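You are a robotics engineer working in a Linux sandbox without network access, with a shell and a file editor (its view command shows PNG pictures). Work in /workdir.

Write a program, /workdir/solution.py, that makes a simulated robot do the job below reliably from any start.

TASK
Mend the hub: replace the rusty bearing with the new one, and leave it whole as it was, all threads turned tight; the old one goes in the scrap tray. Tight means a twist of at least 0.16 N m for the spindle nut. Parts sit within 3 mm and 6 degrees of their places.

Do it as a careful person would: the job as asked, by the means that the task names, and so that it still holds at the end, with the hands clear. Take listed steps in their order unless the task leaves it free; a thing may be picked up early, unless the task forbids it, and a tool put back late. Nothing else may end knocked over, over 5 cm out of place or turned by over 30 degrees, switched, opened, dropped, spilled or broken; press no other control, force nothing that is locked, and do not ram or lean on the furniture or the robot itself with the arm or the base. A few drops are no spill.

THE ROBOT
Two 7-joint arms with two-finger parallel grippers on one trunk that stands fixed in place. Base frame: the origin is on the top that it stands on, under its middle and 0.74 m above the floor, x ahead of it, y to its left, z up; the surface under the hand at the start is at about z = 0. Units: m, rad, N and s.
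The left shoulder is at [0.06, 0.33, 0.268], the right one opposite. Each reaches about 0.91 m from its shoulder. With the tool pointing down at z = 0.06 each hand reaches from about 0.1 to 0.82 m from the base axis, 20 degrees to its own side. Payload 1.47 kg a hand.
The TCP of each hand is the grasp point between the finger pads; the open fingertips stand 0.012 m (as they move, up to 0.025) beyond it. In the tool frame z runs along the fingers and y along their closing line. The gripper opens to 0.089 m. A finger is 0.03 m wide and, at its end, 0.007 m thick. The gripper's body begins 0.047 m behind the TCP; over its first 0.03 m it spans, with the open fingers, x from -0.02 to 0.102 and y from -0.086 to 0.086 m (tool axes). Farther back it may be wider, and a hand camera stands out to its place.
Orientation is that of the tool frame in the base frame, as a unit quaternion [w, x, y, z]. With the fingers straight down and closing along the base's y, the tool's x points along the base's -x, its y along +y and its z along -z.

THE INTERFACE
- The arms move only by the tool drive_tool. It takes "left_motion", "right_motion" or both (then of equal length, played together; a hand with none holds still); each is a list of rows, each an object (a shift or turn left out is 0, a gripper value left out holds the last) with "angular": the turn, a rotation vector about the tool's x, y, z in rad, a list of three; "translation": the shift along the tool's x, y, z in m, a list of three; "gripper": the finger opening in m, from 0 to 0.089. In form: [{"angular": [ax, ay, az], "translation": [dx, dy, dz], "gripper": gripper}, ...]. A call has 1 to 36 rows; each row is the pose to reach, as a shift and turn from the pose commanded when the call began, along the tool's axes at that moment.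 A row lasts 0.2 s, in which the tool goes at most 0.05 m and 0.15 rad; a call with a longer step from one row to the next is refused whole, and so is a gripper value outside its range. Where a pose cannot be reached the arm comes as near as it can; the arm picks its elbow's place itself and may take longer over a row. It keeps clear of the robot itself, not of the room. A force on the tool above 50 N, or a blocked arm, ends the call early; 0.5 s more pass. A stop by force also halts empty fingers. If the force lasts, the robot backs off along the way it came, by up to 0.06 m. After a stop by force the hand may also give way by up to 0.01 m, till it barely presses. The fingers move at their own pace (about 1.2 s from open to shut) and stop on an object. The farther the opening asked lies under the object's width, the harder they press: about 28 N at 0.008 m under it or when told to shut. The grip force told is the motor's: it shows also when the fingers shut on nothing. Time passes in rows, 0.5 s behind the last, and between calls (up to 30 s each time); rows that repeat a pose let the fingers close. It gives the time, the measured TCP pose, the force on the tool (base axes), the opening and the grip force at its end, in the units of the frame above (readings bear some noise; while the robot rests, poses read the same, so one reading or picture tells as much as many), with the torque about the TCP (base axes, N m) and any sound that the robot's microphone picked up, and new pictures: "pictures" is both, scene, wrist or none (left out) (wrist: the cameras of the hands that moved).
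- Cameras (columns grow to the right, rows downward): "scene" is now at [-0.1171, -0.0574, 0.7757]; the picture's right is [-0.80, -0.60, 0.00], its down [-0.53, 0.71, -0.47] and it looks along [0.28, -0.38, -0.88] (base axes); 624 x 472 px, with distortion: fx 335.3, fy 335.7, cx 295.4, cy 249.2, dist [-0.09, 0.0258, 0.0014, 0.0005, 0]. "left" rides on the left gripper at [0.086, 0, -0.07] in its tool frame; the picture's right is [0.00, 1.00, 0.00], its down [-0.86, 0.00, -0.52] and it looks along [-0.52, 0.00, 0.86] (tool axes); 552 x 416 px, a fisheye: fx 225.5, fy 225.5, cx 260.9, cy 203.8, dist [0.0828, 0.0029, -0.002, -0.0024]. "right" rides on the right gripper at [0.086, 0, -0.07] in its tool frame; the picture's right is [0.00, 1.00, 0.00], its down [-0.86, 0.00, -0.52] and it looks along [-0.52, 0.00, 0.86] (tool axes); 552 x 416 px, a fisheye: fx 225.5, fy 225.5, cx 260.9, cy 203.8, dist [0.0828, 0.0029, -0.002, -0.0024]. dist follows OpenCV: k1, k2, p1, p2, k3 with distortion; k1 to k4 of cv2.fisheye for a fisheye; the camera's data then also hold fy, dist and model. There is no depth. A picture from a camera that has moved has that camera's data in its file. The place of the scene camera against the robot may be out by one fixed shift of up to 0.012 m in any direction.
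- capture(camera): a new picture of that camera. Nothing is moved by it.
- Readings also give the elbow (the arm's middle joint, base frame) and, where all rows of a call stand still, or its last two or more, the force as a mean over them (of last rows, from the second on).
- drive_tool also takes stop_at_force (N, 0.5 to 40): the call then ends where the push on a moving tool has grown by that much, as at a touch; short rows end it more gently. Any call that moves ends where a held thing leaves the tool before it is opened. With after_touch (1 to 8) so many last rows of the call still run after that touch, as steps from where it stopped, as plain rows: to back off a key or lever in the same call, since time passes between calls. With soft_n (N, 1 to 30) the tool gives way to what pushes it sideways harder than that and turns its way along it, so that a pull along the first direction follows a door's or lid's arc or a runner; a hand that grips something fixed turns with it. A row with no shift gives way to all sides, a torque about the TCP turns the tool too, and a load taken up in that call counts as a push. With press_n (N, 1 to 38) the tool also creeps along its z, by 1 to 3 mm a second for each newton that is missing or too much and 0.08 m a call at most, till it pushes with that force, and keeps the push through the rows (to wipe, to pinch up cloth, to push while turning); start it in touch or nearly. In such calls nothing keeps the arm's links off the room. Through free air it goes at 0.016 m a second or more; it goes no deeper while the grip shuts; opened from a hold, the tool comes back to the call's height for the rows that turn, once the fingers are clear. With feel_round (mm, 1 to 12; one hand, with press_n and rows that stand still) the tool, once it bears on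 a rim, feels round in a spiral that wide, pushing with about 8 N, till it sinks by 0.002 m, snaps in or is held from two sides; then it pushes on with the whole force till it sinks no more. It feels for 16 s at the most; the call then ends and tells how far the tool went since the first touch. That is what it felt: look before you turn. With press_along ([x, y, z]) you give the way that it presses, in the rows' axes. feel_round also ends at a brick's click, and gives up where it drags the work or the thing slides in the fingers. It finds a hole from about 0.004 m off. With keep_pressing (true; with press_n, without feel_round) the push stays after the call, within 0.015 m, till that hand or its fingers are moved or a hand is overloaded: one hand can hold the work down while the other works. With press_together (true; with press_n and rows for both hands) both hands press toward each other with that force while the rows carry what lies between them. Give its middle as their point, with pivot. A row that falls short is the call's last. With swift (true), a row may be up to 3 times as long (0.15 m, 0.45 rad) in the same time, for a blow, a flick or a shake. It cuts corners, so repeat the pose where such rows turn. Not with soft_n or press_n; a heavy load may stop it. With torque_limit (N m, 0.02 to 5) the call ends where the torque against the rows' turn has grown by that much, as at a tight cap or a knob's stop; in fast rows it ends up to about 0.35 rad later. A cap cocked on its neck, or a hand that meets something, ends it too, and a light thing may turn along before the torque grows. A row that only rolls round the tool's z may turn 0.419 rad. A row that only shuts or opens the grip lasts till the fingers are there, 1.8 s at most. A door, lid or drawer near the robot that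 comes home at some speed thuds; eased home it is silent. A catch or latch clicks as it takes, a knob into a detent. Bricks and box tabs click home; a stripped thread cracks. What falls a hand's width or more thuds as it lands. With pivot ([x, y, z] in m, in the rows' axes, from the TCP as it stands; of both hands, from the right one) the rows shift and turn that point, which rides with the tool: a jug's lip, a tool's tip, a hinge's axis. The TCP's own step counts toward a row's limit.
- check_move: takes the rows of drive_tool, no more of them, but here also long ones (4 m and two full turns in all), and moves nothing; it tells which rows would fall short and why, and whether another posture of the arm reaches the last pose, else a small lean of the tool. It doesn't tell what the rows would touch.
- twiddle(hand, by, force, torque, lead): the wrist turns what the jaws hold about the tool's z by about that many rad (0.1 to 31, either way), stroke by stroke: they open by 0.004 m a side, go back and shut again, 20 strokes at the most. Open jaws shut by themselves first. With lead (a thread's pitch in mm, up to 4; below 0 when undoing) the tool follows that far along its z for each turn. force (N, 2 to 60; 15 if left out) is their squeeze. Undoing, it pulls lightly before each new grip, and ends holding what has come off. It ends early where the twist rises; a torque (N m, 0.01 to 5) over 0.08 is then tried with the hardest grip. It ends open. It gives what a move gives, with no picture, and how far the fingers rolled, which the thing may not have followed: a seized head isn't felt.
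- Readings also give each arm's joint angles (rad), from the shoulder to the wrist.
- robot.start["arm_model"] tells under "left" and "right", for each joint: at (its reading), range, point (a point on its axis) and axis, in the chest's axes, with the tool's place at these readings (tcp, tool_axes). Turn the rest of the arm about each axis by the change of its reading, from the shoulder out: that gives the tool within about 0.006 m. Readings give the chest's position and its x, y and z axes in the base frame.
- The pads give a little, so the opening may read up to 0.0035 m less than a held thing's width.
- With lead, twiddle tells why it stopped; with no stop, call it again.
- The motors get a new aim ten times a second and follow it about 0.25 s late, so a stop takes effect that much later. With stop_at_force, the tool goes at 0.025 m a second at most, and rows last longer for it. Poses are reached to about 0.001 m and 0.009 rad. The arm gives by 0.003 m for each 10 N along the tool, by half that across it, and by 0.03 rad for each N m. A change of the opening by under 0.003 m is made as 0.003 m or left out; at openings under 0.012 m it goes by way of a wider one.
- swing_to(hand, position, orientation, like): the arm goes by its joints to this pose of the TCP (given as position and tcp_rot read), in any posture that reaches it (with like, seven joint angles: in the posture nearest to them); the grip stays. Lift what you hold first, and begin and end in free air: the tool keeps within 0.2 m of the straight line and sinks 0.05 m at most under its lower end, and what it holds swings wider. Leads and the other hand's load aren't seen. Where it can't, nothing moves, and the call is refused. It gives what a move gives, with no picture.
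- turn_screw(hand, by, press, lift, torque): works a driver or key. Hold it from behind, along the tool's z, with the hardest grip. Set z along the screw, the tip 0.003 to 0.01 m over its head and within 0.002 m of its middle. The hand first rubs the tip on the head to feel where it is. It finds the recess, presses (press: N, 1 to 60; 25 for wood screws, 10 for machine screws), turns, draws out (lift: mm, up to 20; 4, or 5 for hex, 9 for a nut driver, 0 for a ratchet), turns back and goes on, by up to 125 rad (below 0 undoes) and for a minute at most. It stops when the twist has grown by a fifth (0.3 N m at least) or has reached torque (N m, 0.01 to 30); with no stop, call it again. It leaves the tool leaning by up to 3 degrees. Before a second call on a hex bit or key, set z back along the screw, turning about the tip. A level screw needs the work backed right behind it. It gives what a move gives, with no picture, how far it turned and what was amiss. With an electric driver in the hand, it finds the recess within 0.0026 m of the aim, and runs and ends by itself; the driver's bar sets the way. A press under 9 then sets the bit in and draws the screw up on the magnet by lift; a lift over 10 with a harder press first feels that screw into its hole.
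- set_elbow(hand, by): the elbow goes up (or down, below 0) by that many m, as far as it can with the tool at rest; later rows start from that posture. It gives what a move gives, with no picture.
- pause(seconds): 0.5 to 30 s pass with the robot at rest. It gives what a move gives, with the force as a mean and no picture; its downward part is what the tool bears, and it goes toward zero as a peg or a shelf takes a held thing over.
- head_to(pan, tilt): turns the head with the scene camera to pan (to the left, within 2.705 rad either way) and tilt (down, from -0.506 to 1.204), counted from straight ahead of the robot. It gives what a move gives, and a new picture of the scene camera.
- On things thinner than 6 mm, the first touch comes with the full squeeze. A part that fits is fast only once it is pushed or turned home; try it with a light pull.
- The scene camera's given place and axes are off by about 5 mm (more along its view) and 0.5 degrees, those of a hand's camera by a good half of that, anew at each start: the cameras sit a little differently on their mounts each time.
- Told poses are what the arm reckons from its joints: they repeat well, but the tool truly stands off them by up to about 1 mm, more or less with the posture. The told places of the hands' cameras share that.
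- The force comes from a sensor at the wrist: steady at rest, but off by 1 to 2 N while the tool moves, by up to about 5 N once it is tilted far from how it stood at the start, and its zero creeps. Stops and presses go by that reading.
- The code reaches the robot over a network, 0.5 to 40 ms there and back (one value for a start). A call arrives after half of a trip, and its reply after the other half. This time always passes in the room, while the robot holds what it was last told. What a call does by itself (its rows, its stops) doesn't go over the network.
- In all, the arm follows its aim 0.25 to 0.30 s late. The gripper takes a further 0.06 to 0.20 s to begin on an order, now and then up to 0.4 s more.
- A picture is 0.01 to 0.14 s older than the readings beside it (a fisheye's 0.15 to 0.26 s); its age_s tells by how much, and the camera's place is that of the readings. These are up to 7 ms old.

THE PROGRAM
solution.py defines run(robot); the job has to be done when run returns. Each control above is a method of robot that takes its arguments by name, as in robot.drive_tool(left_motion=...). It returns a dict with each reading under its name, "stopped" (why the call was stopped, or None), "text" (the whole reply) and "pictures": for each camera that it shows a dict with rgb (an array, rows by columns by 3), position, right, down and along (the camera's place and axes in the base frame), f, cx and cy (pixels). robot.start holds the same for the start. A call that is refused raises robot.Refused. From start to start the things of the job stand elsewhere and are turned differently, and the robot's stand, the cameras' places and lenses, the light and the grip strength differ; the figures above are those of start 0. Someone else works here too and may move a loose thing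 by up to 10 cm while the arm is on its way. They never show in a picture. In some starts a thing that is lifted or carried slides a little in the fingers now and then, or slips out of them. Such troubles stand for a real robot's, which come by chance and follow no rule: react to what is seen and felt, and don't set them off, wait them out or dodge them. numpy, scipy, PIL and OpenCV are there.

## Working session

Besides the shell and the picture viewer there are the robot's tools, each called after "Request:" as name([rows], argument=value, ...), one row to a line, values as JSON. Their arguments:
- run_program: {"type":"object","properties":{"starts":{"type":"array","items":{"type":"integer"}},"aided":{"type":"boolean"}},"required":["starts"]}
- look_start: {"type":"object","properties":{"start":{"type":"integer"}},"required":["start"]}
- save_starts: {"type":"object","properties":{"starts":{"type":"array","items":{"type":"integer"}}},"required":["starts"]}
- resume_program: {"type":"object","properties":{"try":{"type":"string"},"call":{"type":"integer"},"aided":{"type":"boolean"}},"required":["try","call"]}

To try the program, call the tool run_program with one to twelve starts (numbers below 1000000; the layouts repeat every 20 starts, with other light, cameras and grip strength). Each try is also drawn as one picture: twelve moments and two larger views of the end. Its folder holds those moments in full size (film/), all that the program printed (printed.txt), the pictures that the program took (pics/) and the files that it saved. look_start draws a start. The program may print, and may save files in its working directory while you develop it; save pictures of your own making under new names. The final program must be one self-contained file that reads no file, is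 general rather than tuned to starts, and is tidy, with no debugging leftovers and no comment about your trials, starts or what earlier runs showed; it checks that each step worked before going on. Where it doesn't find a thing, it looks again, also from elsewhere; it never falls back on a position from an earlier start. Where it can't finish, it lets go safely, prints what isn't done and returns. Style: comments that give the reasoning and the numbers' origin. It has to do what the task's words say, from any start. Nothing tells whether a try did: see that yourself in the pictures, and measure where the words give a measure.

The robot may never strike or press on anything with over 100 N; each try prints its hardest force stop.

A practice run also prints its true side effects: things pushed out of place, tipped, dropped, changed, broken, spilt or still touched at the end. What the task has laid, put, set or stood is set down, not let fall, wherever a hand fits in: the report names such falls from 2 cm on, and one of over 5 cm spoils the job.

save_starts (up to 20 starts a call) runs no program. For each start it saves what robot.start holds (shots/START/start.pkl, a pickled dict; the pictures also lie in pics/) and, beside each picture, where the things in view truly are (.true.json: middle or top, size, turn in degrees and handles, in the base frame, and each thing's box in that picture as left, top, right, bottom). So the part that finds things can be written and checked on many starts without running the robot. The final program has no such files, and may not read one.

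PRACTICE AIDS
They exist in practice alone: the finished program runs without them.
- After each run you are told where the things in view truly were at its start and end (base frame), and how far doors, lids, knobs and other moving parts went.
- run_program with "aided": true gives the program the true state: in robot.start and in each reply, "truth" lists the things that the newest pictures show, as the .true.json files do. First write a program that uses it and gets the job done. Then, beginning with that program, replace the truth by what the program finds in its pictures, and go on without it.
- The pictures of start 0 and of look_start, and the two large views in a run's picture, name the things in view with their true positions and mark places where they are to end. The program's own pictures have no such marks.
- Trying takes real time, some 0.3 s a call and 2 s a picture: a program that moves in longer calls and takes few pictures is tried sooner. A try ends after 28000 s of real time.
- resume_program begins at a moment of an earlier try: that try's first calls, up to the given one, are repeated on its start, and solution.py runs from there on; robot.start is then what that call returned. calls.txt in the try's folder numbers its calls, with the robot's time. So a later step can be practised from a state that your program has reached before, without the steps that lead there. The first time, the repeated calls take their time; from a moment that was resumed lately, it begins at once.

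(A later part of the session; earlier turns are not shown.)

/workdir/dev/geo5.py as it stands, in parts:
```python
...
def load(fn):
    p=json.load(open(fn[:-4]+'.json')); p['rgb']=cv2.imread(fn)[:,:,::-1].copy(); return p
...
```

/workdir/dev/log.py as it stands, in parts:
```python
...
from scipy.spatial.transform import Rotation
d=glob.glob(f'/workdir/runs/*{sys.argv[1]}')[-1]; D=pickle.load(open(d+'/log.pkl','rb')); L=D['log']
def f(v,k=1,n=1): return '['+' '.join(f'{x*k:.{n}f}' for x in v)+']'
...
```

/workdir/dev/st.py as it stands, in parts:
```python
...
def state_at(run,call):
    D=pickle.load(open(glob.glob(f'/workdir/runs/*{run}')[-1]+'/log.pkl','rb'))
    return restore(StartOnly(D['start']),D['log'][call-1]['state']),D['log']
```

Request:
run_program(starts=[112,113,114,115,116,117,118,119,121,127,128,131], aided=true)

```text
start 112: the program ran to its end; ended at 1104 s after 642 calls; force stops 0; side effects: none; picture: runs/035_start112/film.png
truly, at the start (base frame, m): new bearing middle [0.354, -0.334, 0.01], turned -57.0 degrees; alloy hub body middle [0.267, -0.236, 0.053], turned -45.0 degrees; grease cap middle [0.267, -0.236, 0.102], turned -45.0 degrees; scrap tray top [0.482, -0.439, 0.004], turned -29.0 degrees; trailer hub leaflet middle [0.378, 0.02, 0.133], turned -47.0 degrees; scrap tray middle [0.482, -0.439, 0.015], turned -29.0 degrees
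truly, at the end (base frame, m): alloy hub body middle [0.267, -0.236, 0.053], turned -44.0 degrees; small outer bearing middle [0.267, -0.236, 0.084], turned -26.0 degrees; thick spindle washer middle [0.267, -0.235, 0.098], turned -46.0 degrees; blue nut retainer middle [0.267, -0.236, 0.111], turned -45.0 degrees; grease cap middle [0.267, -0.236, 0.102], turned -42.0 degrees; rusty bearing middle [0.483, -0.44, 0.014], turned 106.0 degrees; scrap tray top [0.482, -0.439, 0.004], turned -29.0 degrees
hub left [0.6, 0.7]
  160 grip washer by [0.0, 0.0, 0.0] 0 left ([2.5, 0.6, 0.5], 1)
  187 grip outer bearing by [-2.1, -0.0, -0.4] -7 left ([-0.4, 0.2, 1.9], 7)
The hub is mended.
calls 642 clock 1104.2 cpu 37 step refit grease cap

start 113: the program ran to its end; ended at 502 s after 288 calls; force stops 0; side effects: none; picture: runs/035_start113/film.png
truly, at the start (base frame, m): new bearing middle [0.094, -0.036, 0.01], turned 174.0 degrees; alloy hub body middle [0.122, 0.145, 0.053], turned -90.0 degrees; grease cap middle [0.122, 0.145, 0.102], turned -90.0 degrees; scrap tray top [0.184, -0.175, 0.004], turned -69.0 degrees; trailer hub leaflet middle [0.484, 0.224, 0.133], turned -79.0 degrees
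truly, at the end (base frame, m): new bearing middle [0.094, -0.036, 0.01], turned 174.0 degrees; alloy hub body middle [0.122, 0.146, 0.053], turned -90.0 degrees; small outer bearing middle [0.122, 0.145, 0.084], turned -90.0 degrees; thick spindle washer middle [0.122, 0.146, 0.098], turned -90.0 degrees; spindle nut middle [0.249, -0.025, 0.016], turned -116.0 degrees; blue nut retainer middle [0.013, 0.168, 0.007], turned 75.0 degrees; grease cap middle [0.299, -0.089, 0.028], turned -85.0 degrees; scrap tray top [0.184, -0.175, 0.004], turned -69.0 degrees
hub right [-0.8, 1.0]
  34 grip grease cap by [1.4, -0.0, 9.0] 7 left ([-1.9, -0.3, -7.4], 1)
Trying again: the spindle nut slipped from the fingers.
  188 spot spindle nut 0.56 1.57 ([-1.4, 0.7], 90)
  191 spot spindle nut 0.49 1.57 ([-1.2, 0.8], 90)
  194 spot spindle nut 0.47 1.57 ([-0.0, 0.5], 90)
Trying again: the jaws closed to 0.0368 m, which is not the spindle nut.
  203 spot spindle nut 0.47 1.57 ([0.4, 1.0], 90)
Trying again: the jaws closed to 0.0368 m, which is not the spindle nut.
  212 spot spindle nut 0.44 1.57 ([-0.4, 0.6], 90)
  215 spot spindle nut 0.52 1.57 ([-1.9, 0.4], 90)
  218 spot spindle nut 0.47 1.57 ([-0.9, 0.7], 90)
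  221 spot spindle nut 0.48 1.57 ([-1.7, 0.7], 90)
  224 spot spindle nut 0.49 1.57 ([-0.4, 0.3], 90)
Trying again: the jaws closed to 0.0368 m, which is not the spindle nut.
  233 spot spindle nut 0.45 1.57 ([-0.1, 0.6], 90)
Trying again: the jaws closed to 0.0368 m, which is not the spindle nut.
  242 spot spindle nut 0.45 1.57 ([-0.0, 0.6], 90)
Trying again: the jaws closed to 0.0368 m, which is not the spindle nut.
  251 spot spindle nut 0.47 1.57 ([-0.2, 0.8], 90)
  254 spot spindle nut 0.49 1.57 ([-1.3, 1.2], 90)
  257 spot spindle nut 0.49 1.57 ([-0.6, 1.0], 90)
  260 spot spindle nut 0.38 1.57 ([-1.0, 1.7], 90)
  263 spot spindle nut 0.48 1.57 ([-0.4, 0.7], 90)
Trying again: the jaws closed to 0.0372 m, which is not the spindle nut.
  272 spot spindle nut 0.44 1.57 ([0.1, 0.8], 90)
Giving up: the jaws closed to 0.0368 m, which is not the spindle nut. Not done: take off the spindle nut; take off the washer; take off the outer bearing; take off the hub body; take off the spacer; put the rusty bearing in the tray; fit the new bearing; fit the spacer; fit the hub body; fit the outer bearing; fit the washer; fit the spindle nut; fit the nut retainer; fit the grease cap.
calls 288 clock 501.9 cpu 36 step strip spindle nut

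start 114: the program ran to its end; ended at 1154 s after 622 calls; force stops 0; side effects: none; picture: runs/035_start114/film.png
truly, at the start (base frame, m): new bearing middle [0.287, -0.293, 0.01], turned -87.0 degrees; alloy hub body middle [0.196, -0.165, 0.053], turned -45.0 degrees; grease cap middle [0.196, -0.165, 0.102], turned -45.0 degrees; scrap tray top [0.422, -0.374, 0.004], turned -24.0 degrees; trailer hub leaflet middle [0.419, -0.021, 0.133], turned -37.0 degrees; scrap tray middle [0.422, -0.374, 0.015], turned -24.0 degrees
truly, at the end (base frame, m): alloy hub body middle [0.196, -0.165, 0.053], turned -45.0 degrees; small outer bearing middle [0.195, -0.165, 0.084], turned -162.0 degrees; thick spindle washer middle [0.195, -0.164, 0.098], turned 88.0 degrees; spindle nut middle [0.196, -0.165, 0.107], turned -61.0 degrees; blue nut retainer middle [0.196, -0.165, 0.111], turned -30.0 degrees; grease cap middle [-0.153, -0.128, 0.028], turned 120.0 degrees; rusty bearing middle [0.422, -0.374, 0.014], turned -78.0 degrees; scrap tray top [0.422, -0.374, 0.004], turned -24.0 degrees
hub left [-0.8, 1.3]
  150 grip washer by [0.0, 0.0, 0.0] 0 left ([2.8, -0.1, 0.1], 1)
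  180 grip outer bearing by [-2.1, 0.0, 1.7] -7 left ([2.9, -0.0, -0.0], 6)
  198 grip hub body by [0.0, 0.0, 0.0] 0 left ([2.7, -0.1, 0.8], 0)
Trying again: the rusty bearing slipped from the fingers.
  259 spot rusty bearing 0.54  ([1.9, -1.0], 0)
Trying again: the washer slipped from the fingers.
  432 spot washer 0.83  ([-0.7, 0.9], 180)
  435 spot washer 0.72  ([-0.3, 0.8], 180)
  444 grip washer by [0.0, 0.0, 0.0] 0 left ([1.2, 0.1, -0.5], 180)
  450 rise washer 0.5 (-0.5, 180)
  565 spot grease cap 0.45  ([-0.3, 1.2], 0)
Trying again: the grease cap slipped from the fingers.
  576 spot grease cap 0.52 1.57 ([-0.9, 1.0], 90)
  584 spot grease cap 0.44 1.57 ([-0.3, 1.0], 90)
Trying again: there is no free spot for the grease cap.
Trying again: there is no free spot for the grease cap.
Trying again: there is no free spot for the grease cap.
Trying again: there is no free spot for the grease cap.
Trying again: there is no free spot for the grease cap.
Trying again: there is no free spot for the grease cap.
Giving up: there is no free spot for the grease cap. Not done: fit the grease cap.
calls 622 clock 1154.3 cpu 105 step refit grease cap

start 115: the program ran to its end; ended at 1206 s after 722 calls; force stops 0; side effects: none; picture: runs/035_start115/film.png
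truly, at the start (base frame, m): new bearing middle [0.228, -0.396, 0.01], turned -118.0 degrees; alloy hub body middle [0.267, -0.235, 0.053], turned -45.0 degrees; grease cap middle [0.267, -0.235, 0.102], turned -45.0 degrees; scrap tray top [0.457, -0.44, 0.004], turned -37.0 degrees; trailer hub leaflet middle [0.45, -0.047, 0.133], turned -60.0 degrees; scrap tray middle [0.457, -0.44, 0.015], turned -37.0 degrees
truly, at the end (base frame, m): alloy hub body middle [0.267, -0.236, 0.053], turned -135.0 degrees; small outer bearing middle [0.266, -0.236, 0.084], turned -132.0 degrees; thick spindle washer middle [0.266, -0.235, 0.098], turned -33.0 degrees; blue nut retainer middle [0.267, -0.235, 0.111], turned -46.0 degrees; grease cap middle [0.267, -0.236, 0.102], turned -9.0 degrees; rusty bearing middle [0.457, -0.442, 0.014], turned -157.0 degrees; scrap tray top [0.457, -0.44, 0.004], turned -37.0 degrees
hub left [-1.4, -1.3]
Trying again: the outer bearing slipped from the fingers.
Trying again: the outer bearing slipped from the fingers.
  198 rise outer bearing 0.5 (3.0, 2)
  201 rise outer bearing 1.5 (3.0, 2)
  219 grip outer bearing by [-2.5, 0.0, -2.1] -8 left ([1.1, -0.4, 0.1], 8)
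  282 spot spindle nut 0.0  ([0.2, 1.0], 0)
  282 spot outer bearing 0.0  ([-0.6, 0.8], 0)
  282 spot hub body 0.0  ([-0.5, 0.6], 0)
  299 spot rusty bearing 0.56  ([-0.1, -2.1], 0)
  354 spot new bearing 0.48  ([-2.3, -1.4], 0)
  363 grip new bearing by [0.0, 0.0, 0.0] 0 left ([1.9, -0.0, 1.0], 0)
The hub is mended.
calls 722 clock 1206.4 cpu 47 step refit grease cap

start 116: the program ran to its end; ended at 810 s after 452 calls; force stops 0; side effects: none; picture: runs/035_start116/film.png
truly, at the start (base frame, m): new bearing middle [0.337, -0.253, 0.01], turned 40.0 degrees; alloy hub body middle [0.196, -0.236, 0.053], turned -45.0 degrees; grease cap middle [0.196, -0.236, 0.102], turned -45.0 degrees; scrap tray top [0.368, -0.474, 0.004], turned -34.0 degrees; scrap tray middle [0.368, -0.474, 0.015], turned -34.0 degrees; trailer hub leaflet middle [0.374, 0.032, 0.133], turned -28.0 degrees
truly, at the end (base frame, m): new bearing middle [0.196, -0.235, 0.034], turned -114.0 degrees; copper spacer sleeve middle [0.196, -0.236, 0.059], turned -49.0 degrees; alloy hub body middle [-0.311, -0.006, 0.033], turned 15.0 degrees; small outer bearing middle [0.215, -0.359, 0.011], turned -63.0 degrees; thick spindle washer middle [0.52, -0.199, 0.003], turned -86.0 degrees; spindle nut middle [0.329, -0.119, 0.007], turned -60.0 degrees; blue nut retainer middle [0.135, -0.022, 0.007], turned -30.0 degrees; grease cap middle [0.281, -0.343, 0.028], turned -46.0 degrees; rusty bearing middle [0.369, -0.472, 0.014], turned 12.0 degrees; scrap tray top [0.368, -0.474, 0.004], turned -34.0 degrees
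hub left [0.6, 1.6]
Trying again: the outer bearing slipped from the fingers.
  183 rise outer bearing 6.0 (6.0, 2)
  186 rise outer bearing 7.0 (6.0, 2)
  189 rise outer bearing 6.5 (6.0, 2)
  192 rise outer bearing 7.0 (6.0, 2)
  208 grip outer bearing by [0.0, 0.0, 0.0] 0 left ([-0.7, -0.5, 2.4], 2)
Trying again: the left hand has no room at [ 0.345 -0.326].
  291 grip rusty bearing by [0.0, 0.0, 0.0] 0 left ([-0.9, -0.5, 1.8], 2)
Trying again: the left arm finds no clear way.
Trying again: the left arm finds no clear way.
Trying again: the left arm finds no clear way.
Trying again: the left arm finds no clear way.
Trying again: the left arm finds no clear way.
Trying again: the left arm finds no clear way.
Trying again: the left arm finds no clear way.
Giving up: the left arm finds no clear way. Not done: fit the hub body; fit the outer bearing; fit the washer; fit the spindle nut; fit the nut retainer; fit the grease cap.
calls 452 clock 810.1 cpu 135 step refit hub body

start 117: the program ran to its end; ended at 939 s after 537 calls; force stops 0; side effects: none; picture: runs/035_start117/film.png
truly, at the start (base frame, m): new bearing middle [0.13, -0.024, 0.01], turned 119.0 degrees; alloy hub body middle [0.172, 0.095, 0.053], turned -90.0 degrees; grease cap middle [0.172, 0.095, 0.102], turned -90.0 degrees; scrap tray top [0.199, -0.19, 0.004], turned -54.0 degrees; trailer hub leaflet middle [0.514, 0.081, 0.133], turned -83.0 degrees
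truly, at the end (base frame, m): new bearing middle [0.172, 0.096, 0.034], turned 133.0 degrees; alloy hub body middle [0.172, 0.096, 0.053], turned 90.0 degrees; grease cap middle [0.172, 0.096, 0.102], turned -15.0 degrees; rusty bearing middle [0.196, -0.189, 0.014], turned -100.0 degrees; scrap tray top [0.199, -0.19, 0.004], turned -54.0 degrees
hub right [-0.6, 0.7]
  184 grip outer bearing by [-1.7, -0.0, 2.3] -5 left ([-0.0, 0.1, 0.3], 5)
The hub is mended.
calls 537 clock 939.4 cpu 21 step refit grease cap

start 118: the program ran to its end; ended at 1382 s after 842 calls; force stops 0; side effects: none; picture: runs/035_start118/film.png
truly, at the start (base frame, m): new bearing middle [0.389, -0.359, 0.01], turned -69.0 degrees; alloy hub body middle [0.267, -0.236, 0.053], turned -45.0 degrees; grease cap middle [0.267, -0.236, 0.102], turned -45.0 degrees; scrap tray top [0.421, -0.517, 0.004], turned -59.0 degrees; trailer hub leaflet middle [0.342, -0.026, 0.133], turned -51.0 degrees; scrap tray middle [0.421, -0.517, 0.015], turned -59.0 degrees
truly, at the end (base frame, m): alloy hub body middle [0.267, -0.236, 0.053], turned -136.0 degrees; small outer bearing middle [0.267, -0.236, 0.084], turned -42.0 degrees; thick spindle washer middle [0.266, -0.235, 0.098], turned -47.0 degrees; blue nut retainer middle [0.267, -0.236, 0.111], turned -162.0 degrees; grease cap middle [0.267, -0.236, 0.102], turned -28.0 degrees; rusty bearing middle [0.419, -0.518, 0.014], turned 120.0 degrees; scrap tray top [0.421, -0.517, 0.004], turned -59.0 degrees
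hub left [-0.4, -0.3]
  63 grip nut retainer by [0.7, 0.0, -0.5] 9 left ([-4.0, -0.1, 2.8], 8)
Trying again: the left arm fell short of its aim.
Trying again: the outer bearing slipped from the fingers.
Trying again: the outer bearing slipped from the fingers.
  236 rise outer bearing 0.5 (3.0, 2)
  239 rise outer bearing 0.5 (3.0, 2)
Trying again: the outer bearing slipped from the fingers.
  256 rise outer bearing 2.5 (5.0, 2)
  259 rise outer bearing 3.0 (5.0, 2)
  277 grip outer bearing by [-0.1, 0.0, -4.8] 0 left ([-0.6, 0.4, 0.3], 1)
  405 grip new bearing by [-0.7, 0.0, -2.6] 14 left ([-0.7, 0.2, 1.0], 0)
  440 grip spacer by [-0.1, 0.0, 3.1] 0 left ([1.7, -0.3, -2.1], 0)
  502 grip hub body by [0.0, 0.0, 0.0] 0 left ([2.3, 0.2, 0.1], 0)
  546 grip outer bearing by [0.6, 0.0, 6.1] 0 left ([-0.5, 0.1, -0.4], 0)
The hub is mended.
calls 842 clock 1382.0 cpu 47 step refit grease cap

start 119: the program ran to its end; ended at 1040 s after 599 calls; force stops 0; side effects: none; picture: runs/035_start119/film.png
truly, at the start (base frame, m): new bearing middle [0.32, -0.2, 0.01], turned -31.0 degrees; alloy hub body middle [0.196, -0.165, 0.053], turned -45.0 degrees; grease cap middle [0.196, -0.165, 0.102], turned -45.0 degrees; scrap tray top [0.485, -0.315, 0.004], turned -19.0 degrees; trailer hub leaflet middle [0.357, 0.034, 0.133], turned -46.0 degrees; scrap tray middle [0.485, -0.315, 0.015], turned -19.0 degrees
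truly, at the end (base frame, m): alloy hub body middle [0.196, -0.165, 0.053], turned -45.0 degrees; small outer bearing middle [0.196, -0.165, 0.084], turned 138.0 degrees; thick spindle washer middle [0.197, -0.165, 0.098], turned -43.0 degrees; blue nut retainer middle [0.196, -0.165, 0.111], turned -89.0 degrees; grease cap middle [0.196, -0.165, 0.102], turned -42.0 degrees; rusty bearing middle [0.49, -0.318, 0.014], turned -168.0 degrees; scrap tray top [0.485, -0.315, 0.004], turned -19.0 degrees
hub left [0.7, -0.3]
  185 grip outer bearing by [0.0, 0.0, 0.0] 0 left ([-2.0, 0.0, 1.5], 7)
  260 spot new bearing 0.43  ([1.0, -0.5], 0)
  543 spot grease cap 0.45  ([0.7, 0.2], 0)
The hub is mended.
calls 599 clock 1039.6 cpu 34 step refit grease cap

start 121: the program ran to its end; ended at 1682 s after 1166 calls; force stops 0; side effects: none; picture: runs/035_start121/film.png
truly, at the start (base frame, m): new bearing middle [0.232, 0.187, 0.01], turned -1.0 degrees; alloy hub body middle [0.122, 0.195, 0.053], turned -90.0 degrees; grease cap middle [0.122, 0.195, 0.102], turned -90.0 degrees; scrap tray top [0.221, -0.112, 0.004], turned -56.0 degrees; trailer hub leaflet middle [0.463, 0.246, 0.133], turned -78.0 degrees; scrap tray middle [0.221, -0.112, 0.015], turned -56.0 degrees
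truly, at the end (base frame, m): new bearing middle [0.122, 0.195, 0.034], turned -19.0 degrees; alloy hub body middle [0.122, 0.195, 0.053], turned 91.0 degrees; grease cap middle [0.122, 0.195, 0.102], turned -30.0 degrees; rusty bearing middle [0.217, -0.114, 0.014], turned -57.0 degrees; scrap tray top [0.221, -0.112, 0.004], turned -56.0 degrees
 by [0.0, 0.0, 0.0] 0 left ([0.0, -0.2, 2.6], 0)
  860 grip nut retainer by [0.0, 0.0, 0.0] 0 left ([-0.1, -0.3, 3.0], 0)
  866 grip nut retainer by [0.0, 0.0, 0.0] 0 left ([0.2, -0.3, 2.6], 1)
  873 grip nut retainer by [0.0, 0.0, 0.0] 0 left ([0.3, 0.0, 3.0], 0)
  879 grip nut retainer by [0.0, 0.0, 0.0] 0 left ([0.8, -0.0, 3.2], 1)
  885 grip nut retainer by [0.0, 0.0, 0.0] 0 left ([0.1, -0.4, 2.6], 0)
  891 grip nut retainer by [0.0, 0.0, 0.0] 0 left ([0.2, -0.1, 2.7], 0)
  897 grip nut retainer by [0.0, 0.0, 0.0] 0 left ([0.6, 0.3, 2.6], 1)
  903 grip nut retainer by [0.0, 0.0, 0.0] 0 left ([0.5, 0.4, 2.7], 1)
Trying again: the nut retainer does not go onto the spindle.
  931 grip nut retainer by [-0.2, -0.0, -3.8] 0 left ([0.4, -0.5, 2.8], 0)
  937 grip nut retainer by [0.0, 0.0, 0.0] 0 left ([0.4, -0.6, 3.3], 0)
  943 grip nut retainer by [0.0, 0.0, 0.0] 0 left ([0.3, -0.0, 2.8], 2)
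  950 grip nut retainer by [0.0, 0.0, 0.0] 0 left ([0.4, 0.5, 3.0], 0)
  956 grip nut retainer by [0.0, 0.0, 0.0] 0 left ([0.6, -0.3, 3.2], 0)
  962 grip nut retainer by [0.2, 0.0, 0.3] 4 left ([0.7, 0.2, 3.1], 3)
  971 grip nut retainer by [0.0, 0.0, 0.0] 0 left ([0.7, -0.3, 2.5], 1)
  977 grip nut retainer by [0.0, 0.0, 0.0] 0 left ([0.8, 0.0, 2.9], 1)
  983 grip nut retainer by [0.0, 0.0, 0.0] 0 left ([0.6, 0.6, 2.8], 1)
  989 grip nut retainer by [0.0, 0.0, 0.0] 0 left ([0.4, 0.3, 3.0], 1)
  995 grip nut retainer by [0.0, 0.0, 0.0] 0 left ([0.3, 0.2, 2.8], 1)
  1001 grip nut retainer by [0.0, 0.0, 0.0] 0 left ([0.4, -0.2, 2.9], 1)
Trying again: the nut retainer does not go onto the spindle.
  1016 spot nut retainer 0.71  ([-2.3, 1.1], 0)
  1025 grip nut retainer by [0.0, 0.0, 0.0] 0 left ([2.2, -0.2, -0.4], 0)
  1031 grip nut retainer by [0.0, 0.0, 0.0] 0 left ([2.2, 0.5, -0.3], 0)
  1038 grip nut retainer by [0.0, 0.0, 0.0] 0 left ([2.3, -0.0, -0.3], 0)
  1045 grip nut retainer by [0.0, 0.0, 0.0] 0 left ([2.3, 0.3, -0.1], 1)
  1051 grip nut retainer by [0.0, 0.0, 0.0] 0 left ([2.2, 0.3, -0.7], 0)
  1100 grip grease cap by [0.0, 0.0, 0.0] 0 left ([2.1, -0.1, 0.2], 0)
  1112 grip grease cap by [0.0, 0.0, 0.0] 0 left ([2.1, 0.4, 0.2], 1)
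  1118 grip grease cap by [0.0, 0.0, 0.0] 0 left ([2.9, 0.1, -0.2], 1)
Trying again: the right arm fell short of its aim.
  1137 grip grease cap by [0.0, 0.0, 0.0] 0 left ([2.8, -0.0, -1.1], 0)
  1140 grip grease cap by [0.0, 0.0, 0.0] 0 left ([2.4, 0.1, -0.4], 0)
The hub is mended.
calls 1166 clock 1682.3 cpu 45 step refit grease cap

start 127: the program ran to its end; ended at 478 s after 291 calls; force stops 0; side effects: none; picture: runs/035_start127/film.png
truly, at the start (base frame, m): new bearing middle [0.537, 0.219, 0.01], turned 134.0 degrees; alloy hub body middle [0.545, 0.078, 0.053], turned 180.0 degrees; grease cap middle [0.545, 0.078, 0.102], turned 180.0 degrees; scrap tray top [0.265, 0.137, 0.004], turned -146.0 degrees; scrap tray middle [0.265, 0.137, 0.015], turned -146.0 degrees; trailer hub leaflet middle [0.669, -0.194, 0.133], turned -160.0 degrees
truly, at the end (base frame, m): new bearing middle [0.537, 0.219, 0.01], turned 134.0 degrees; copper spacer sleeve middle [0.545, 0.078, 0.059], turned 180.0 degrees; alloy hub body middle [0.545, 0.078, 0.053], turned -180.0 degrees; small outer bearing middle [0.396, 0.081, 0.011], turned -146.0 degrees; thick spindle washer middle [0.437, 0.225, 0.003], turned 180.0 degrees; spindle nut middle [0.422, 0.129, 0.007], turned 105.0 degrees; blue nut retainer middle [0.517, -0.047, 0.007], turned 134.0 degrees; grease cap middle [0.692, 0.05, 0.028], turned -177.0 degrees; scrap tray top [0.265, 0.137, 0.004], turned -146.0 degrees
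hub left [0.2, -0.6]
  178 grip outer bearing by [-1.4, -0.0, 0.5] -4 left ([-1.9, 0.4, 2.3], 8)
Trying again: the outer bearing slipped from the fingers.
  183 rise outer bearing None (-74.0, 180)
  186 rise outer bearing None (-74.0, 180)
  189 rise outer bearing 2.0 (-74.0, 180)
  192 rise outer bearing None (-74.0, 180)
  195 rise outer bearing 1.5 (-74.0, 180)
Trying again: the jaws closed to 0.0308 m, which is not the outer bearing.
  204 rise outer bearing None (-74.0, 180)
  207 rise outer bearing None (-74.0, 180)
  210 rise outer bearing 1.5 (-74.0, 180)
Trying again: the jaws closed to 0.0308 m, which is not the outer bearing.
  219 rise outer bearing None (-74.0, 180)
  222 rise outer bearing 1.0 (-74.0, 180)
Trying again: the jaws closed to 0.0308 m, which is not the outer bearing.
  231 rise outer bearing None (-74.0, 180)
  234 rise outer bearing None (-74.0, 180)
  237 rise outer bearing 1.0 (-74.0, 180)
Trying again: the jaws closed to 0.0308 m, which is not the outer bearing.
  246 rise outer bearing None (-74.0, 180)
  249 rise outer bearing 1.0 (-74.0, 180)
Trying again: the jaws closed to 0.0308 m, which is not the outer bearing.
  258 rise outer bearing None (-74.0, 180)
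  261 rise outer bearing None (-74.0, 180)
  264 rise outer bearing 2.0 (-74.0, 180)
Trying again: the jaws closed to 0.0308 m, which is not the outer bearing.
  273 rise outer bearing None (-74.0, 180)
  276 rise outer bearing None (-74.0, 180)
  279 rise outer bearing 1.0 (-74.0, 180)
Giving up: the jaws closed to 0.0308 m, which is not the outer bearing. Not done: take off the outer bearing; take off the hub body; take off the spacer; put the rusty bearing in the tray; fit the new bearing; fit the spacer; fit the hub body; fit the outer bearing; fit the washer; fit the spindle nut; fit the nut retainer; fit the grease cap.
calls 291 clock 477.8 cpu 12 step strip outer bearing

start 128: the program ran to its end; ended at 983 s after 470 calls; force stops 0; side effects: none; picture: runs/035_start128/film.png
truly, at the start (base frame, m): new bearing middle [0.352, -0.263, 0.01], turned -163.0 degrees; alloy hub body middle [0.196, -0.165, 0.053], turned -45.0 degrees; grease cap middle [0.196, -0.165, 0.102], turned -45.0 degrees; scrap tray top [0.275, -0.37, 0.004], turned -31.0 degrees; trailer hub leaflet middle [0.355, 0.039, 0.133], turned -37.0 degrees; scrap tray middle [0.275, -0.37, 0.015], turned -31.0 degrees
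truly, at the end (base frame, m): new bearing middle [0.196, -0.165, 0.034], turned 70.0 degrees; copper spacer sleeve middle [0.196, -0.165, 0.059], turned -44.0 degrees; alloy hub body middle [0.008, -0.162, 0.033], turned 60.0 degrees; small outer bearing middle [0.296, -0.112, 0.011], turned -13.0 degrees; thick spindle washer middle [0.521, 0.142, 0.003], turned -90.0 degrees; spindle nut middle [0.109, -0.115, 0.007], turned 91.0 degrees; blue nut retainer middle [0.44, 0.19, 0.007], turned 75.0 degrees; grease cap middle [0.136, -0.017, 0.028], turned -45.0 degrees; rusty bearing middle [0.275, -0.373, 0.014], turned -132.0 degrees; scrap tray top [0.275, -0.37, 0.004], turned -31.0 degrees
hub left [0.5, -0.3]
  129 grip spindle nut by [0.0, 0.0, 0.0] 0 left ([-2.4, -0.3, 1.0], 0)
  177 grip outer bearing by [0.0, 0.0, 0.0] 0 left ([-1.5, -0.0, 1.4], 3)
  258 spot rusty bearing 0.52  ([-0.2, 2.1], 0)
Trying again: no hand has room at the hub body.
  357 spot hub body 0.0  ([-0.1, 0.4], 0)
Trying again: no hand has room at the hub body.
  372 spot hub body 0.0  ([0.1, -1.2], 0)
Trying again: the left arm fell short of its aim.
  389 spot hub body 0.0  ([0.1, -1.2], 0)
Trying again: the left arm fell short of its aim.
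  402 spot hub body 0.0  ([0.1, -1.2], 0)
Trying again: the left arm fell short of its aim.
  415 spot hub body 0.0  ([0.1, -1.2], 0)
Trying again: no hand has room at the hub body.
  445 spot hub body 0.0  ([0.3, -0.5], 0)
  448 spot hub body 0.0  ([0.3, -0.5], 0)
Trying again: the hub body is not to be found.
  461 spot hub body 0.0  ([0.3, -0.5], 0)
  464 spot hub body 0.0  ([0.3, -0.5], 0)
Giving up: the hub body is not to be found. Not done: fit the hub body; fit the outer bearing; fit the washer; fit the spindle nut; fit the nut retainer; fit the grease cap.
calls 470 clock 982.8 cpu 189 step refit hub body

start 131: the program ran to its end; ended at 976 s after 573 calls; force stops 0; side effects: none; picture: runs/035_start131/film.png
truly, at the start (base frame, m): new bearing middle [0.218, 0.117, 0.01], turned 59.0 degrees; alloy hub body middle [0.222, 0.245, 0.053], turned -90.0 degrees; grease cap middle [0.222, 0.245, 0.102], turned -90.0 degrees; scrap tray top [0.162, -0.056, 0.004], turned -94.0 degrees; trailer hub leaflet middle [0.57, 0.35, 0.133], turned -75.0 degrees; scrap tray middle [0.162, -0.056, 0.015], turned -94.0 degrees
truly, at the end (base frame, m): new bearing middle [0.222, 0.245, 0.034], turned 58.0 degrees; alloy hub body middle [0.223, 0.245, 0.053], turned -90.0 degrees; grease cap middle [0.223, 0.245, 0.102], turned -91.0 degrees; rusty bearing middle [0.161, -0.056, 0.014], turned -5.0 degrees; scrap tray top [0.162, -0.056, 0.004], turned -94.0 degrees
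hub right [-0.9, 0.5]
  180 grip outer bearing by [0.0, 0.0, 0.0] 0 left ([0.4, 0.0, 3.1], 1)
  328 grip hub body by [0.0, 0.0, 0.0] 0 left ([1.6, -0.7, 2.1], 0)
  536 grip grease cap by [0.0, 0.0, 0.0] 0 left ([1.0, 0.1, -1.9], 0)
  550 grip grease cap by [0.0, 0.0, 0.0] 0 left ([0.8, -0.7, -1.9], 0)
The hub is mended.
calls 573 clock 976.2 cpu 21 step refit grease cap
```

```bash
cd /workdir; python dev/log.py 035_start113 160 200 2>&1 | cut -c1-170; echo; python dev/log.py 035_start127 165 184 2>&1 | cut -c1-170
```

```text
160 take_off>unscrew r [121.5 144.9 135.4] h61 l0 F [1.2 -7.1 1.5] Tz -0.04 w32.0   
161 take_off>unscrew>regrip>release r [121.5 144.9 135.4] h61 l0 F [0.2 -0.3 0.2] Tz -0.02 w49.2   
162 take_off>unscrew>regrip r [121.0 146.6 135.8] h1 l0 F [0.1 -0.6 0.1] Tz 0.00 w49.2   
163 take_off>unscrew>regrip>close r [120.7 145.3 135.6] h1 l0 F [0.0 -4.1 1.6] Tz -0.01 w32.0   
164 take_off>unscrew>stroke r [121.3 144.5 136.0] h60 l0 F [1.2 -5.7 3.0] Tz -0.04 w32.0   
165 take_off>unscrew r [121.4 144.5 136.1] h60 l0 F [2.3 -2.2 -7.4] Tz -0.02 w32.0   
166 take_off>unscrew r [121.4 144.5 136.1] h60 l0 F [1.5 -7.4 1.4] Tz -0.03 w32.0   
167 take_off>unscrew>regrip>release r [121.4 144.5 136.0] h60 l0 F [-0.1 -0.4 0.3] Tz -0.01 w49.2   
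168 take_off>unscrew>regrip r [120.2 146.7 135.4] h0 l0 F [0.4 -0.4 0.2] Tz 0.00 w49.2   
169 take_off>unscrew>regrip>close r [120.4 145.1 135.0] h0 l0 F [0.1 -3.8 1.5] Tz -0.01 w32.0   
170 take_off>unscrew>stroke r [121.0 144.1 135.7] h61 l1 F [-0.6 -7.8 2.4] Tz -0.04 w32.0   
171 take_off>unscrew r [121.0 144.1 135.7] h61 l1 F [1.4 -2.8 -6.4] Tz 0.00 w32.0   
172 take_off>unscrew r [121.0 144.1 135.7] h61 l1 F [0.9 -7.7 2.1] Tz -0.01 w32.0   
173 take_off>unscrew>regrip>release r [121.0 144.1 135.7] h61 l0 F [0.0 -0.1 0.2] Tz 0.00 w49.2   
174 take_off>unscrew>regrip r [120.8 146.6 136.4] h0 l-0 F [0.4 -0.3 0.2] Tz 0.01 w49.2   
175 take_off>unscrew>regrip>close r [120.7 145.3 136.0] h0 l-0 F [0.1 -3.8 1.4] Tz 0.00 w32.0   
176 take_off>unscrew>stroke r [121.4 144.8 136.5] h60 l0 F [1.2 -5.3 2.7] Tz 0.00 w32.0   
177 take_off>unscrew r [120.6 146.8 140.6] h61 l0 F [0.1 -0.3 -0.2] Tz 0.01 w32.0   
178 take_off>draw_off>touch r [120.4 146.3 149.3] h61 l0 F [0.0 -0.3 -0.2] Tz -0.01 w32.0   
179 take_off>wrapped>check_grip r [120.4 146.4 149.1] h61 l0 F [0.1 -0.3 -0.3] Tz 0.00 w32.0   
180 take_off>wrapped>check_grip capture
181 park>travel>swing r [167.3 83.6 161.3] h24 l-2 F [0.2 -0.4 0.2] Tz 0.01 w20.4 stopped (right hand): the held thing left the tool; the commanded pose stopped (right ha
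182 recover>back_off r [167.3 83.7 161.3] h24 l-2 F [0.2 -0.4 0.2] Tz 0.01 w44.4   
183 recover>back_off r [167.2 83.4 161.3] h24 l-2 F [0.3 -0.5 0.3] Tz 0.00 w44.4   
184 recover>find>travel>swing r [167.4 83.8 166.8] h27 l-1 F [0.1 -0.6 0.1] Tz 0.00 w44.4   
185 recover>find>travel>swing r [167.3 84.0 170.4] h30 l0 F [0.2 -0.1 0.1] Tz -0.01 w44.4   
186 recover>find>travel r [167.4 83.8 169.9] h30 l0 F [-0.1 -0.2 0.4] Tz 0.00 w88.8   
187 recover>find r [167.4 83.8 169.9] h30 l0 F [0.1 -0.4 0.3] Tz 0.00 w88.8   
188 recover>find capture
189 fetch>pick>travel r [252.3 -29.2 113.5] h-25 l20 F [-1.2 -0.1 0.9] Tz -0.02 w48.8   
190 fetch>pick r [252.5 -29.4 113.6] h-25 l20 F [-1.3 -0.1 0.7] Tz -0.03 w48.8   
191 fetch>pick capture
192 fetch>pick>travel r [240.4 -23.6 113.5] h155 l20 F [1.5 -0.3 0.1] Tz -0.01 w48.8   
193 fetch>pick r [240.5 -23.6 113.5] h154 l20 F [1.4 -0.2 0.0] Tz -0.02 w48.8   
194 fetch>pick capture
195 fetch>pick r [242.4 -23.5 113.7] h154 l20 F [1.4 -0.2 0.0] Tz -0.01 w48.8   
196 fetch>pick>touch r [242.1 -23.7 39.0] h154 l20 F [1.5 -0.3 0.0] Tz -0.01 w48.8   
197 fetch>pick r [242.1 -23.8 33.2] h154 l20 F [1.4 -0.4 -0.1] Tz -0.02 w48.8   
198 fetch>pick>close r [242.2 -23.6 33.3] h154 l20 F [1.5 0.0 0.3] Tz -0.02 w36.8   
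199 fetch>pick>close r [242.1 -23.6 33.3] h154 l20 F [1.4 -0.4 -0.1] Tz -0.02 w48.8   
200 recover>back_off r [242.3 -23.7 110.6] h155 l20 F [1.6 0.0 0.2] Tz -0.03 w48.8   

165 take_off>draw_off>strain l [546.1 77.7 111.9] h-30 l-0 F [5.3 0.1 -5.5] Tz -0.14 w42.5   
166 take_off>draw_off>strain l [546.1 77.8 111.9] h-30 l-0 F [1.1 1.2 -9.9] Tz -0.03 w42.5   
167 take_off>draw_off>strain l [546.1 77.8 112.0] h-30 l-0 F [0.3 2.8 -15.0] Tz -0.04 w42.5   
168 take_off>draw_off>strain l [546.1 77.5 112.5] h-30 l-0 F [-0.7 2.7 -17.2] Tz -0.01 w42.5   
169 take_off>draw_off>strain l [546.5 77.1 114.5] h-30 l-0 F [-1.9 2.6 -17.7] Tz -0.03 w42.5   
170 take_off>draw_off>strain l [546.7 77.2 118.4] h-30 l-1 F [-1.7 1.0 -18.5] Tz -0.02 w42.5   
171 take_off>draw_off>strain l [546.9 77.2 120.7] h-30 l-1 F [-2.2 0.6 -18.8] Tz 0.00 w42.5   
172 take_off>draw_off>strain l [546.7 77.5 123.2] h-30 l-1 F [-2.5 0.4 -18.8] Tz 0.01 w42.5   
173 take_off>draw_off>strain l [546.8 77.4 126.4] h-30 l-1 F [-0.3 2.3 -18.3] Tz 0.02 w42.5   
174 take_off>draw_off>strain l [546.8 77.1 128.8] h-30 l-1 F [-0.3 0.7 -18.1] Tz 0.00 w42.5   
175 take_off>draw_off>strain l [549.4 76.2 143.5] h-30 l-1 F [-4.3 2.9 -1.3] Tz -0.02 w42.5   
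176 take_off>draw_off>touch l [545.0 76.5 157.5] h-30 l-0 F [0.2 0.0 -1.0] Tz 0.01 w42.5   
177 take_off>wrapped>check_grip r [422.7 -329.8 576.6] h0 l0 F [0.0 0.6 0.1] Tz 0.00 w88.7   
178 take_off>wrapped>check_grip capture
179 park>travel l [553.4 58.7 190.0] h-37 l-1 F [0.0 0.0 -0.1] Tz 0.01 w30.4 stopped in row 5 (left hand): the held thing left the tool; the comman  
180 recover>back_off l [553.3 58.8 189.8] h-37 l-1 F [-0.1 0.1 -0.1] Tz 0.02 w55.3   
181 recover>back_off l [553.4 58.8 189.8] h-37 l-1 F [0.1 -0.1 0.1] Tz 0.01 w55.3   
182 recover>check_top>wrapped>rise_of r [422.7 -329.7 576.6] h0 l0 F [0.2 0.5 0.1] Tz 0.00 w88.7   
183 recover>check_top>wrapped>rise_of capture
184 recover>check_top>travel l [545.3 77.5 169.7] h30 l-0 F [0.0 -0.1 -0.2] Tz 0.01 w88.7   
```

View /workdir/runs/035_start116/film.png

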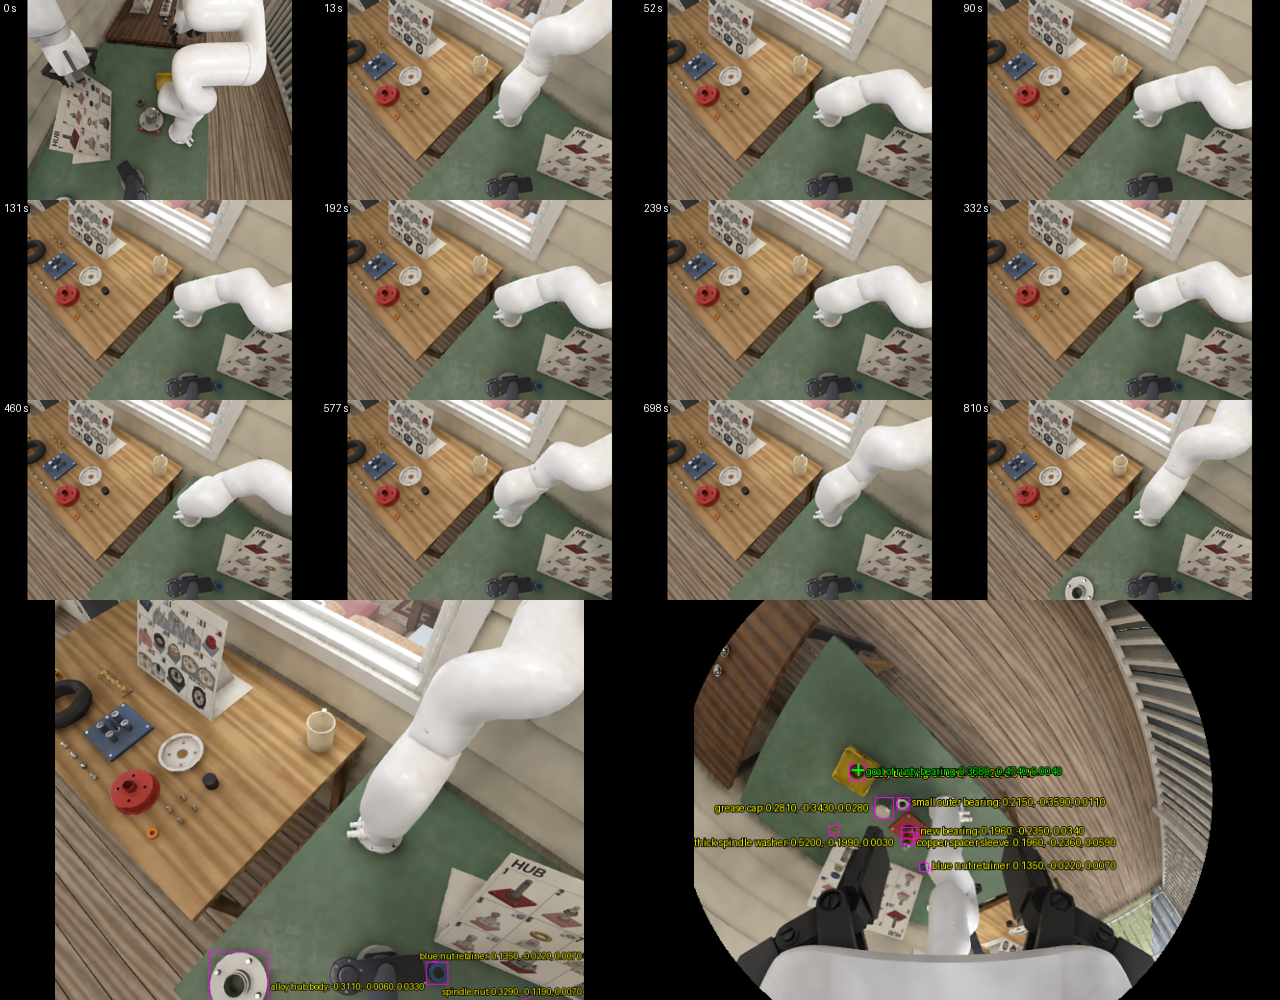

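```bash
cd /workdir; cat dev/st.py; cat dev/log.py; cat > dev/tr.py <<'EOF'
"""tr.py RUN: a short story of the run: one line per step/pick/set_down"""
import sys,glob,pickle,numpy as np
L=pickle.load(open(glob.glob(f'/workdir/runs/*{sys.argv[1]}')[-1]+'/log.pkl','rb'))['log']
last=None;prev={}
for i,e in enumerate(L,1):
    s=e.get('state')
    if not s: continue
    if e['step']!=last: print(i,'==',e['step']); last=e['step']
    now={k[1]:np.round(v,3).tolist() for k,v in s['bench']['loose'].items()}
    for k in now:
        if k not in prev or np.hypot(*np.subtract(now[k],prev[k]))>0.008: print('   ',i,k,'at',now[k],s['job']['active'] and s['job']['active'][1])
    prev=now
    kept={k[1]:np.round(v,3).tolist() for k,v in s['job']['kept'].items()}
    if kept!=globals().get('kp',{}): print('    kept',kept); kp=kept
EOF
python dev/tr.py 035_start116; python dev/tr.py 035_start128
```

```text
"""restore the job's state before a call of a run"""
exec(open('/workdir/dev/lib.py').read())
STUB=False
exec(compile(open('/workdir/src/z_dev.py').read(),'dev','exec'),globals())
np.set_printoptions(suppress=True,linewidth=200,precision=3)
def state_at(run,call):
    D=pickle.load(open(glob.glob(f'/workdir/runs/*{run}')[-1]+'/log.pkl','rb'))
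    return restore(StartOnly(D['start']),D['log'][call-1]['state']),D['log']
"""usage: log.py run_dir from to [filter]"""
import pickle,sys,glob,numpy as np
from scipy.spatial.transform import Rotation
d=glob.glob(f'/workdir/runs/*{sys.argv[1]}')[-1]; D=pickle.load(open(d+'/log.pkl','rb')); L=D['log']
def f(v,k=1,n=1): return '['+' '.join(f'{x*k:.{n}f}' for x in v)+']'
if len(sys.argv)==2:
    last=None; out=[]
    for i,e in enumerate(L,1):
        if e['step']!=last: out.append(f"{i}:{e['step']}"); last=e['step']
    print(', '.join(out)); sys.exit()
a,b=int(sys.argv[2]),int(sys.argv[3]); flt=sys.argv[4] if len(sys.argv)>4 else ''
for i,e in enumerate(L,1):
    if not a<=i<=b: continue
    w='>'.join(x for x in e['where'] if x not in('attempt','drive','line','line_to','call','strip','refit','look','jaws'))
    if flt and not any(x in w for x in flt.split(',')): continue
    r=e.get('reply')
    if r is None: print(i,w,'REFUSED',e['kw']); continue
    kw=e['kw']; h=kw.get('hand') or kw.get('camera') or ('left' if 'left_motion' in kw else 'right')
    if e['call']=='capture' or e['call']=='head_to': print(i,w,e['call']); continue
    R=Rotation.from_quat(np.roll(r[h+'_tcp_rot'],-1)).as_matrix()
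    known=('clock','left_','right_','chest','head')
    t=[l for l in r['text'].split('\n') if not l.startswith(known) and 'joints allow' not in l and 'stops so far' not in l and not l.startswith('stopped in')]
    st=r['stopped'] or ''
    print(i,w[-34:],h[0],f(r[h+'_position'],1000),'h%.0f l%.0f'%(np.degrees(np.arctan2(R[1,1],R[0,1]))+90,np.degrees(np.arcsin(-R[2,0]))),'F',f(r[h+'_force']),'Tz %.2f'%r[h+'_torque'][2],'w%.1f'%(r[h+'_grip_width']*1000),'STOP' if 'asked' in st else st[:70],' '.join(t)[:int(sys.argv[5]) if len(sys.argv)>5 else 120], f(r[h+'_joint angles'],1,2) if len(sys.argv)>6 else '')
1 == prepare
    6 new bearing at [0.34, -0.247] None
22 == strip grease cap
    kept {'new bearing': [0.265, -0.086], 'hub body': [0.057, -0.15]}
    46 grease cap at [0.281, -0.343] left
48 == strip nut retainer
    70 nut retainer at [0.136, -0.022] left
72 == strip spindle nut
    145 spindle nut at [0.329, -0.119] left
147 == strip washer
    163 washer at [0.52, -0.199] left
165 == strip outer bearing
    180 outer bearing at [0.198, -0.24] left
    218 outer bearing at [0.217, -0.359] left
    233 outer bearing at [0.216, -0.358] left
235 == strip hub body
    254 hub body at [0.056, -0.15] left
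256 == strip spacer
    272 spacer at [0.377, -0.136] left
274 == scrap
    301 rusty bearing at [0.264, -0.086] left
    346 rusty bearing at [0.37, -0.472] right
351 == refit new bearing
384 == refit spacer
408 == refit hub body
    411 hub body at [-0.028, -0.152] left
    434 hub body at [-0.311, -0.006] right
1 == prepare
    6 new bearing at [0.358, -0.263] None
23 == strip grease cap
    kept {'new bearing': [0.489, -0.273], 'hub body': [0.009, -0.161]}
    44 grease cap at [0.137, -0.018] left
46 == strip nut retainer
    66 nut retainer at [0.44, 0.191] left
68 == strip spindle nut
    136 spindle nut at [0.106, -0.115] left
138 == strip washer
    155 washer at [0.521, 0.142] left
157 == strip outer bearing
    183 outer bearing at [0.297, -0.112] left
185 == strip hub body
    201 hub body at [0.008, -0.162] left
203 == strip spacer
    219 spacer at [0.249, -0.066] left
221 == scrap
    246 rusty bearing at [0.488, -0.274] left
    282 rusty bearing at [0.274, -0.372] right
287 == refit new bearing
322 == refit spacer
341 == refit hub body
```

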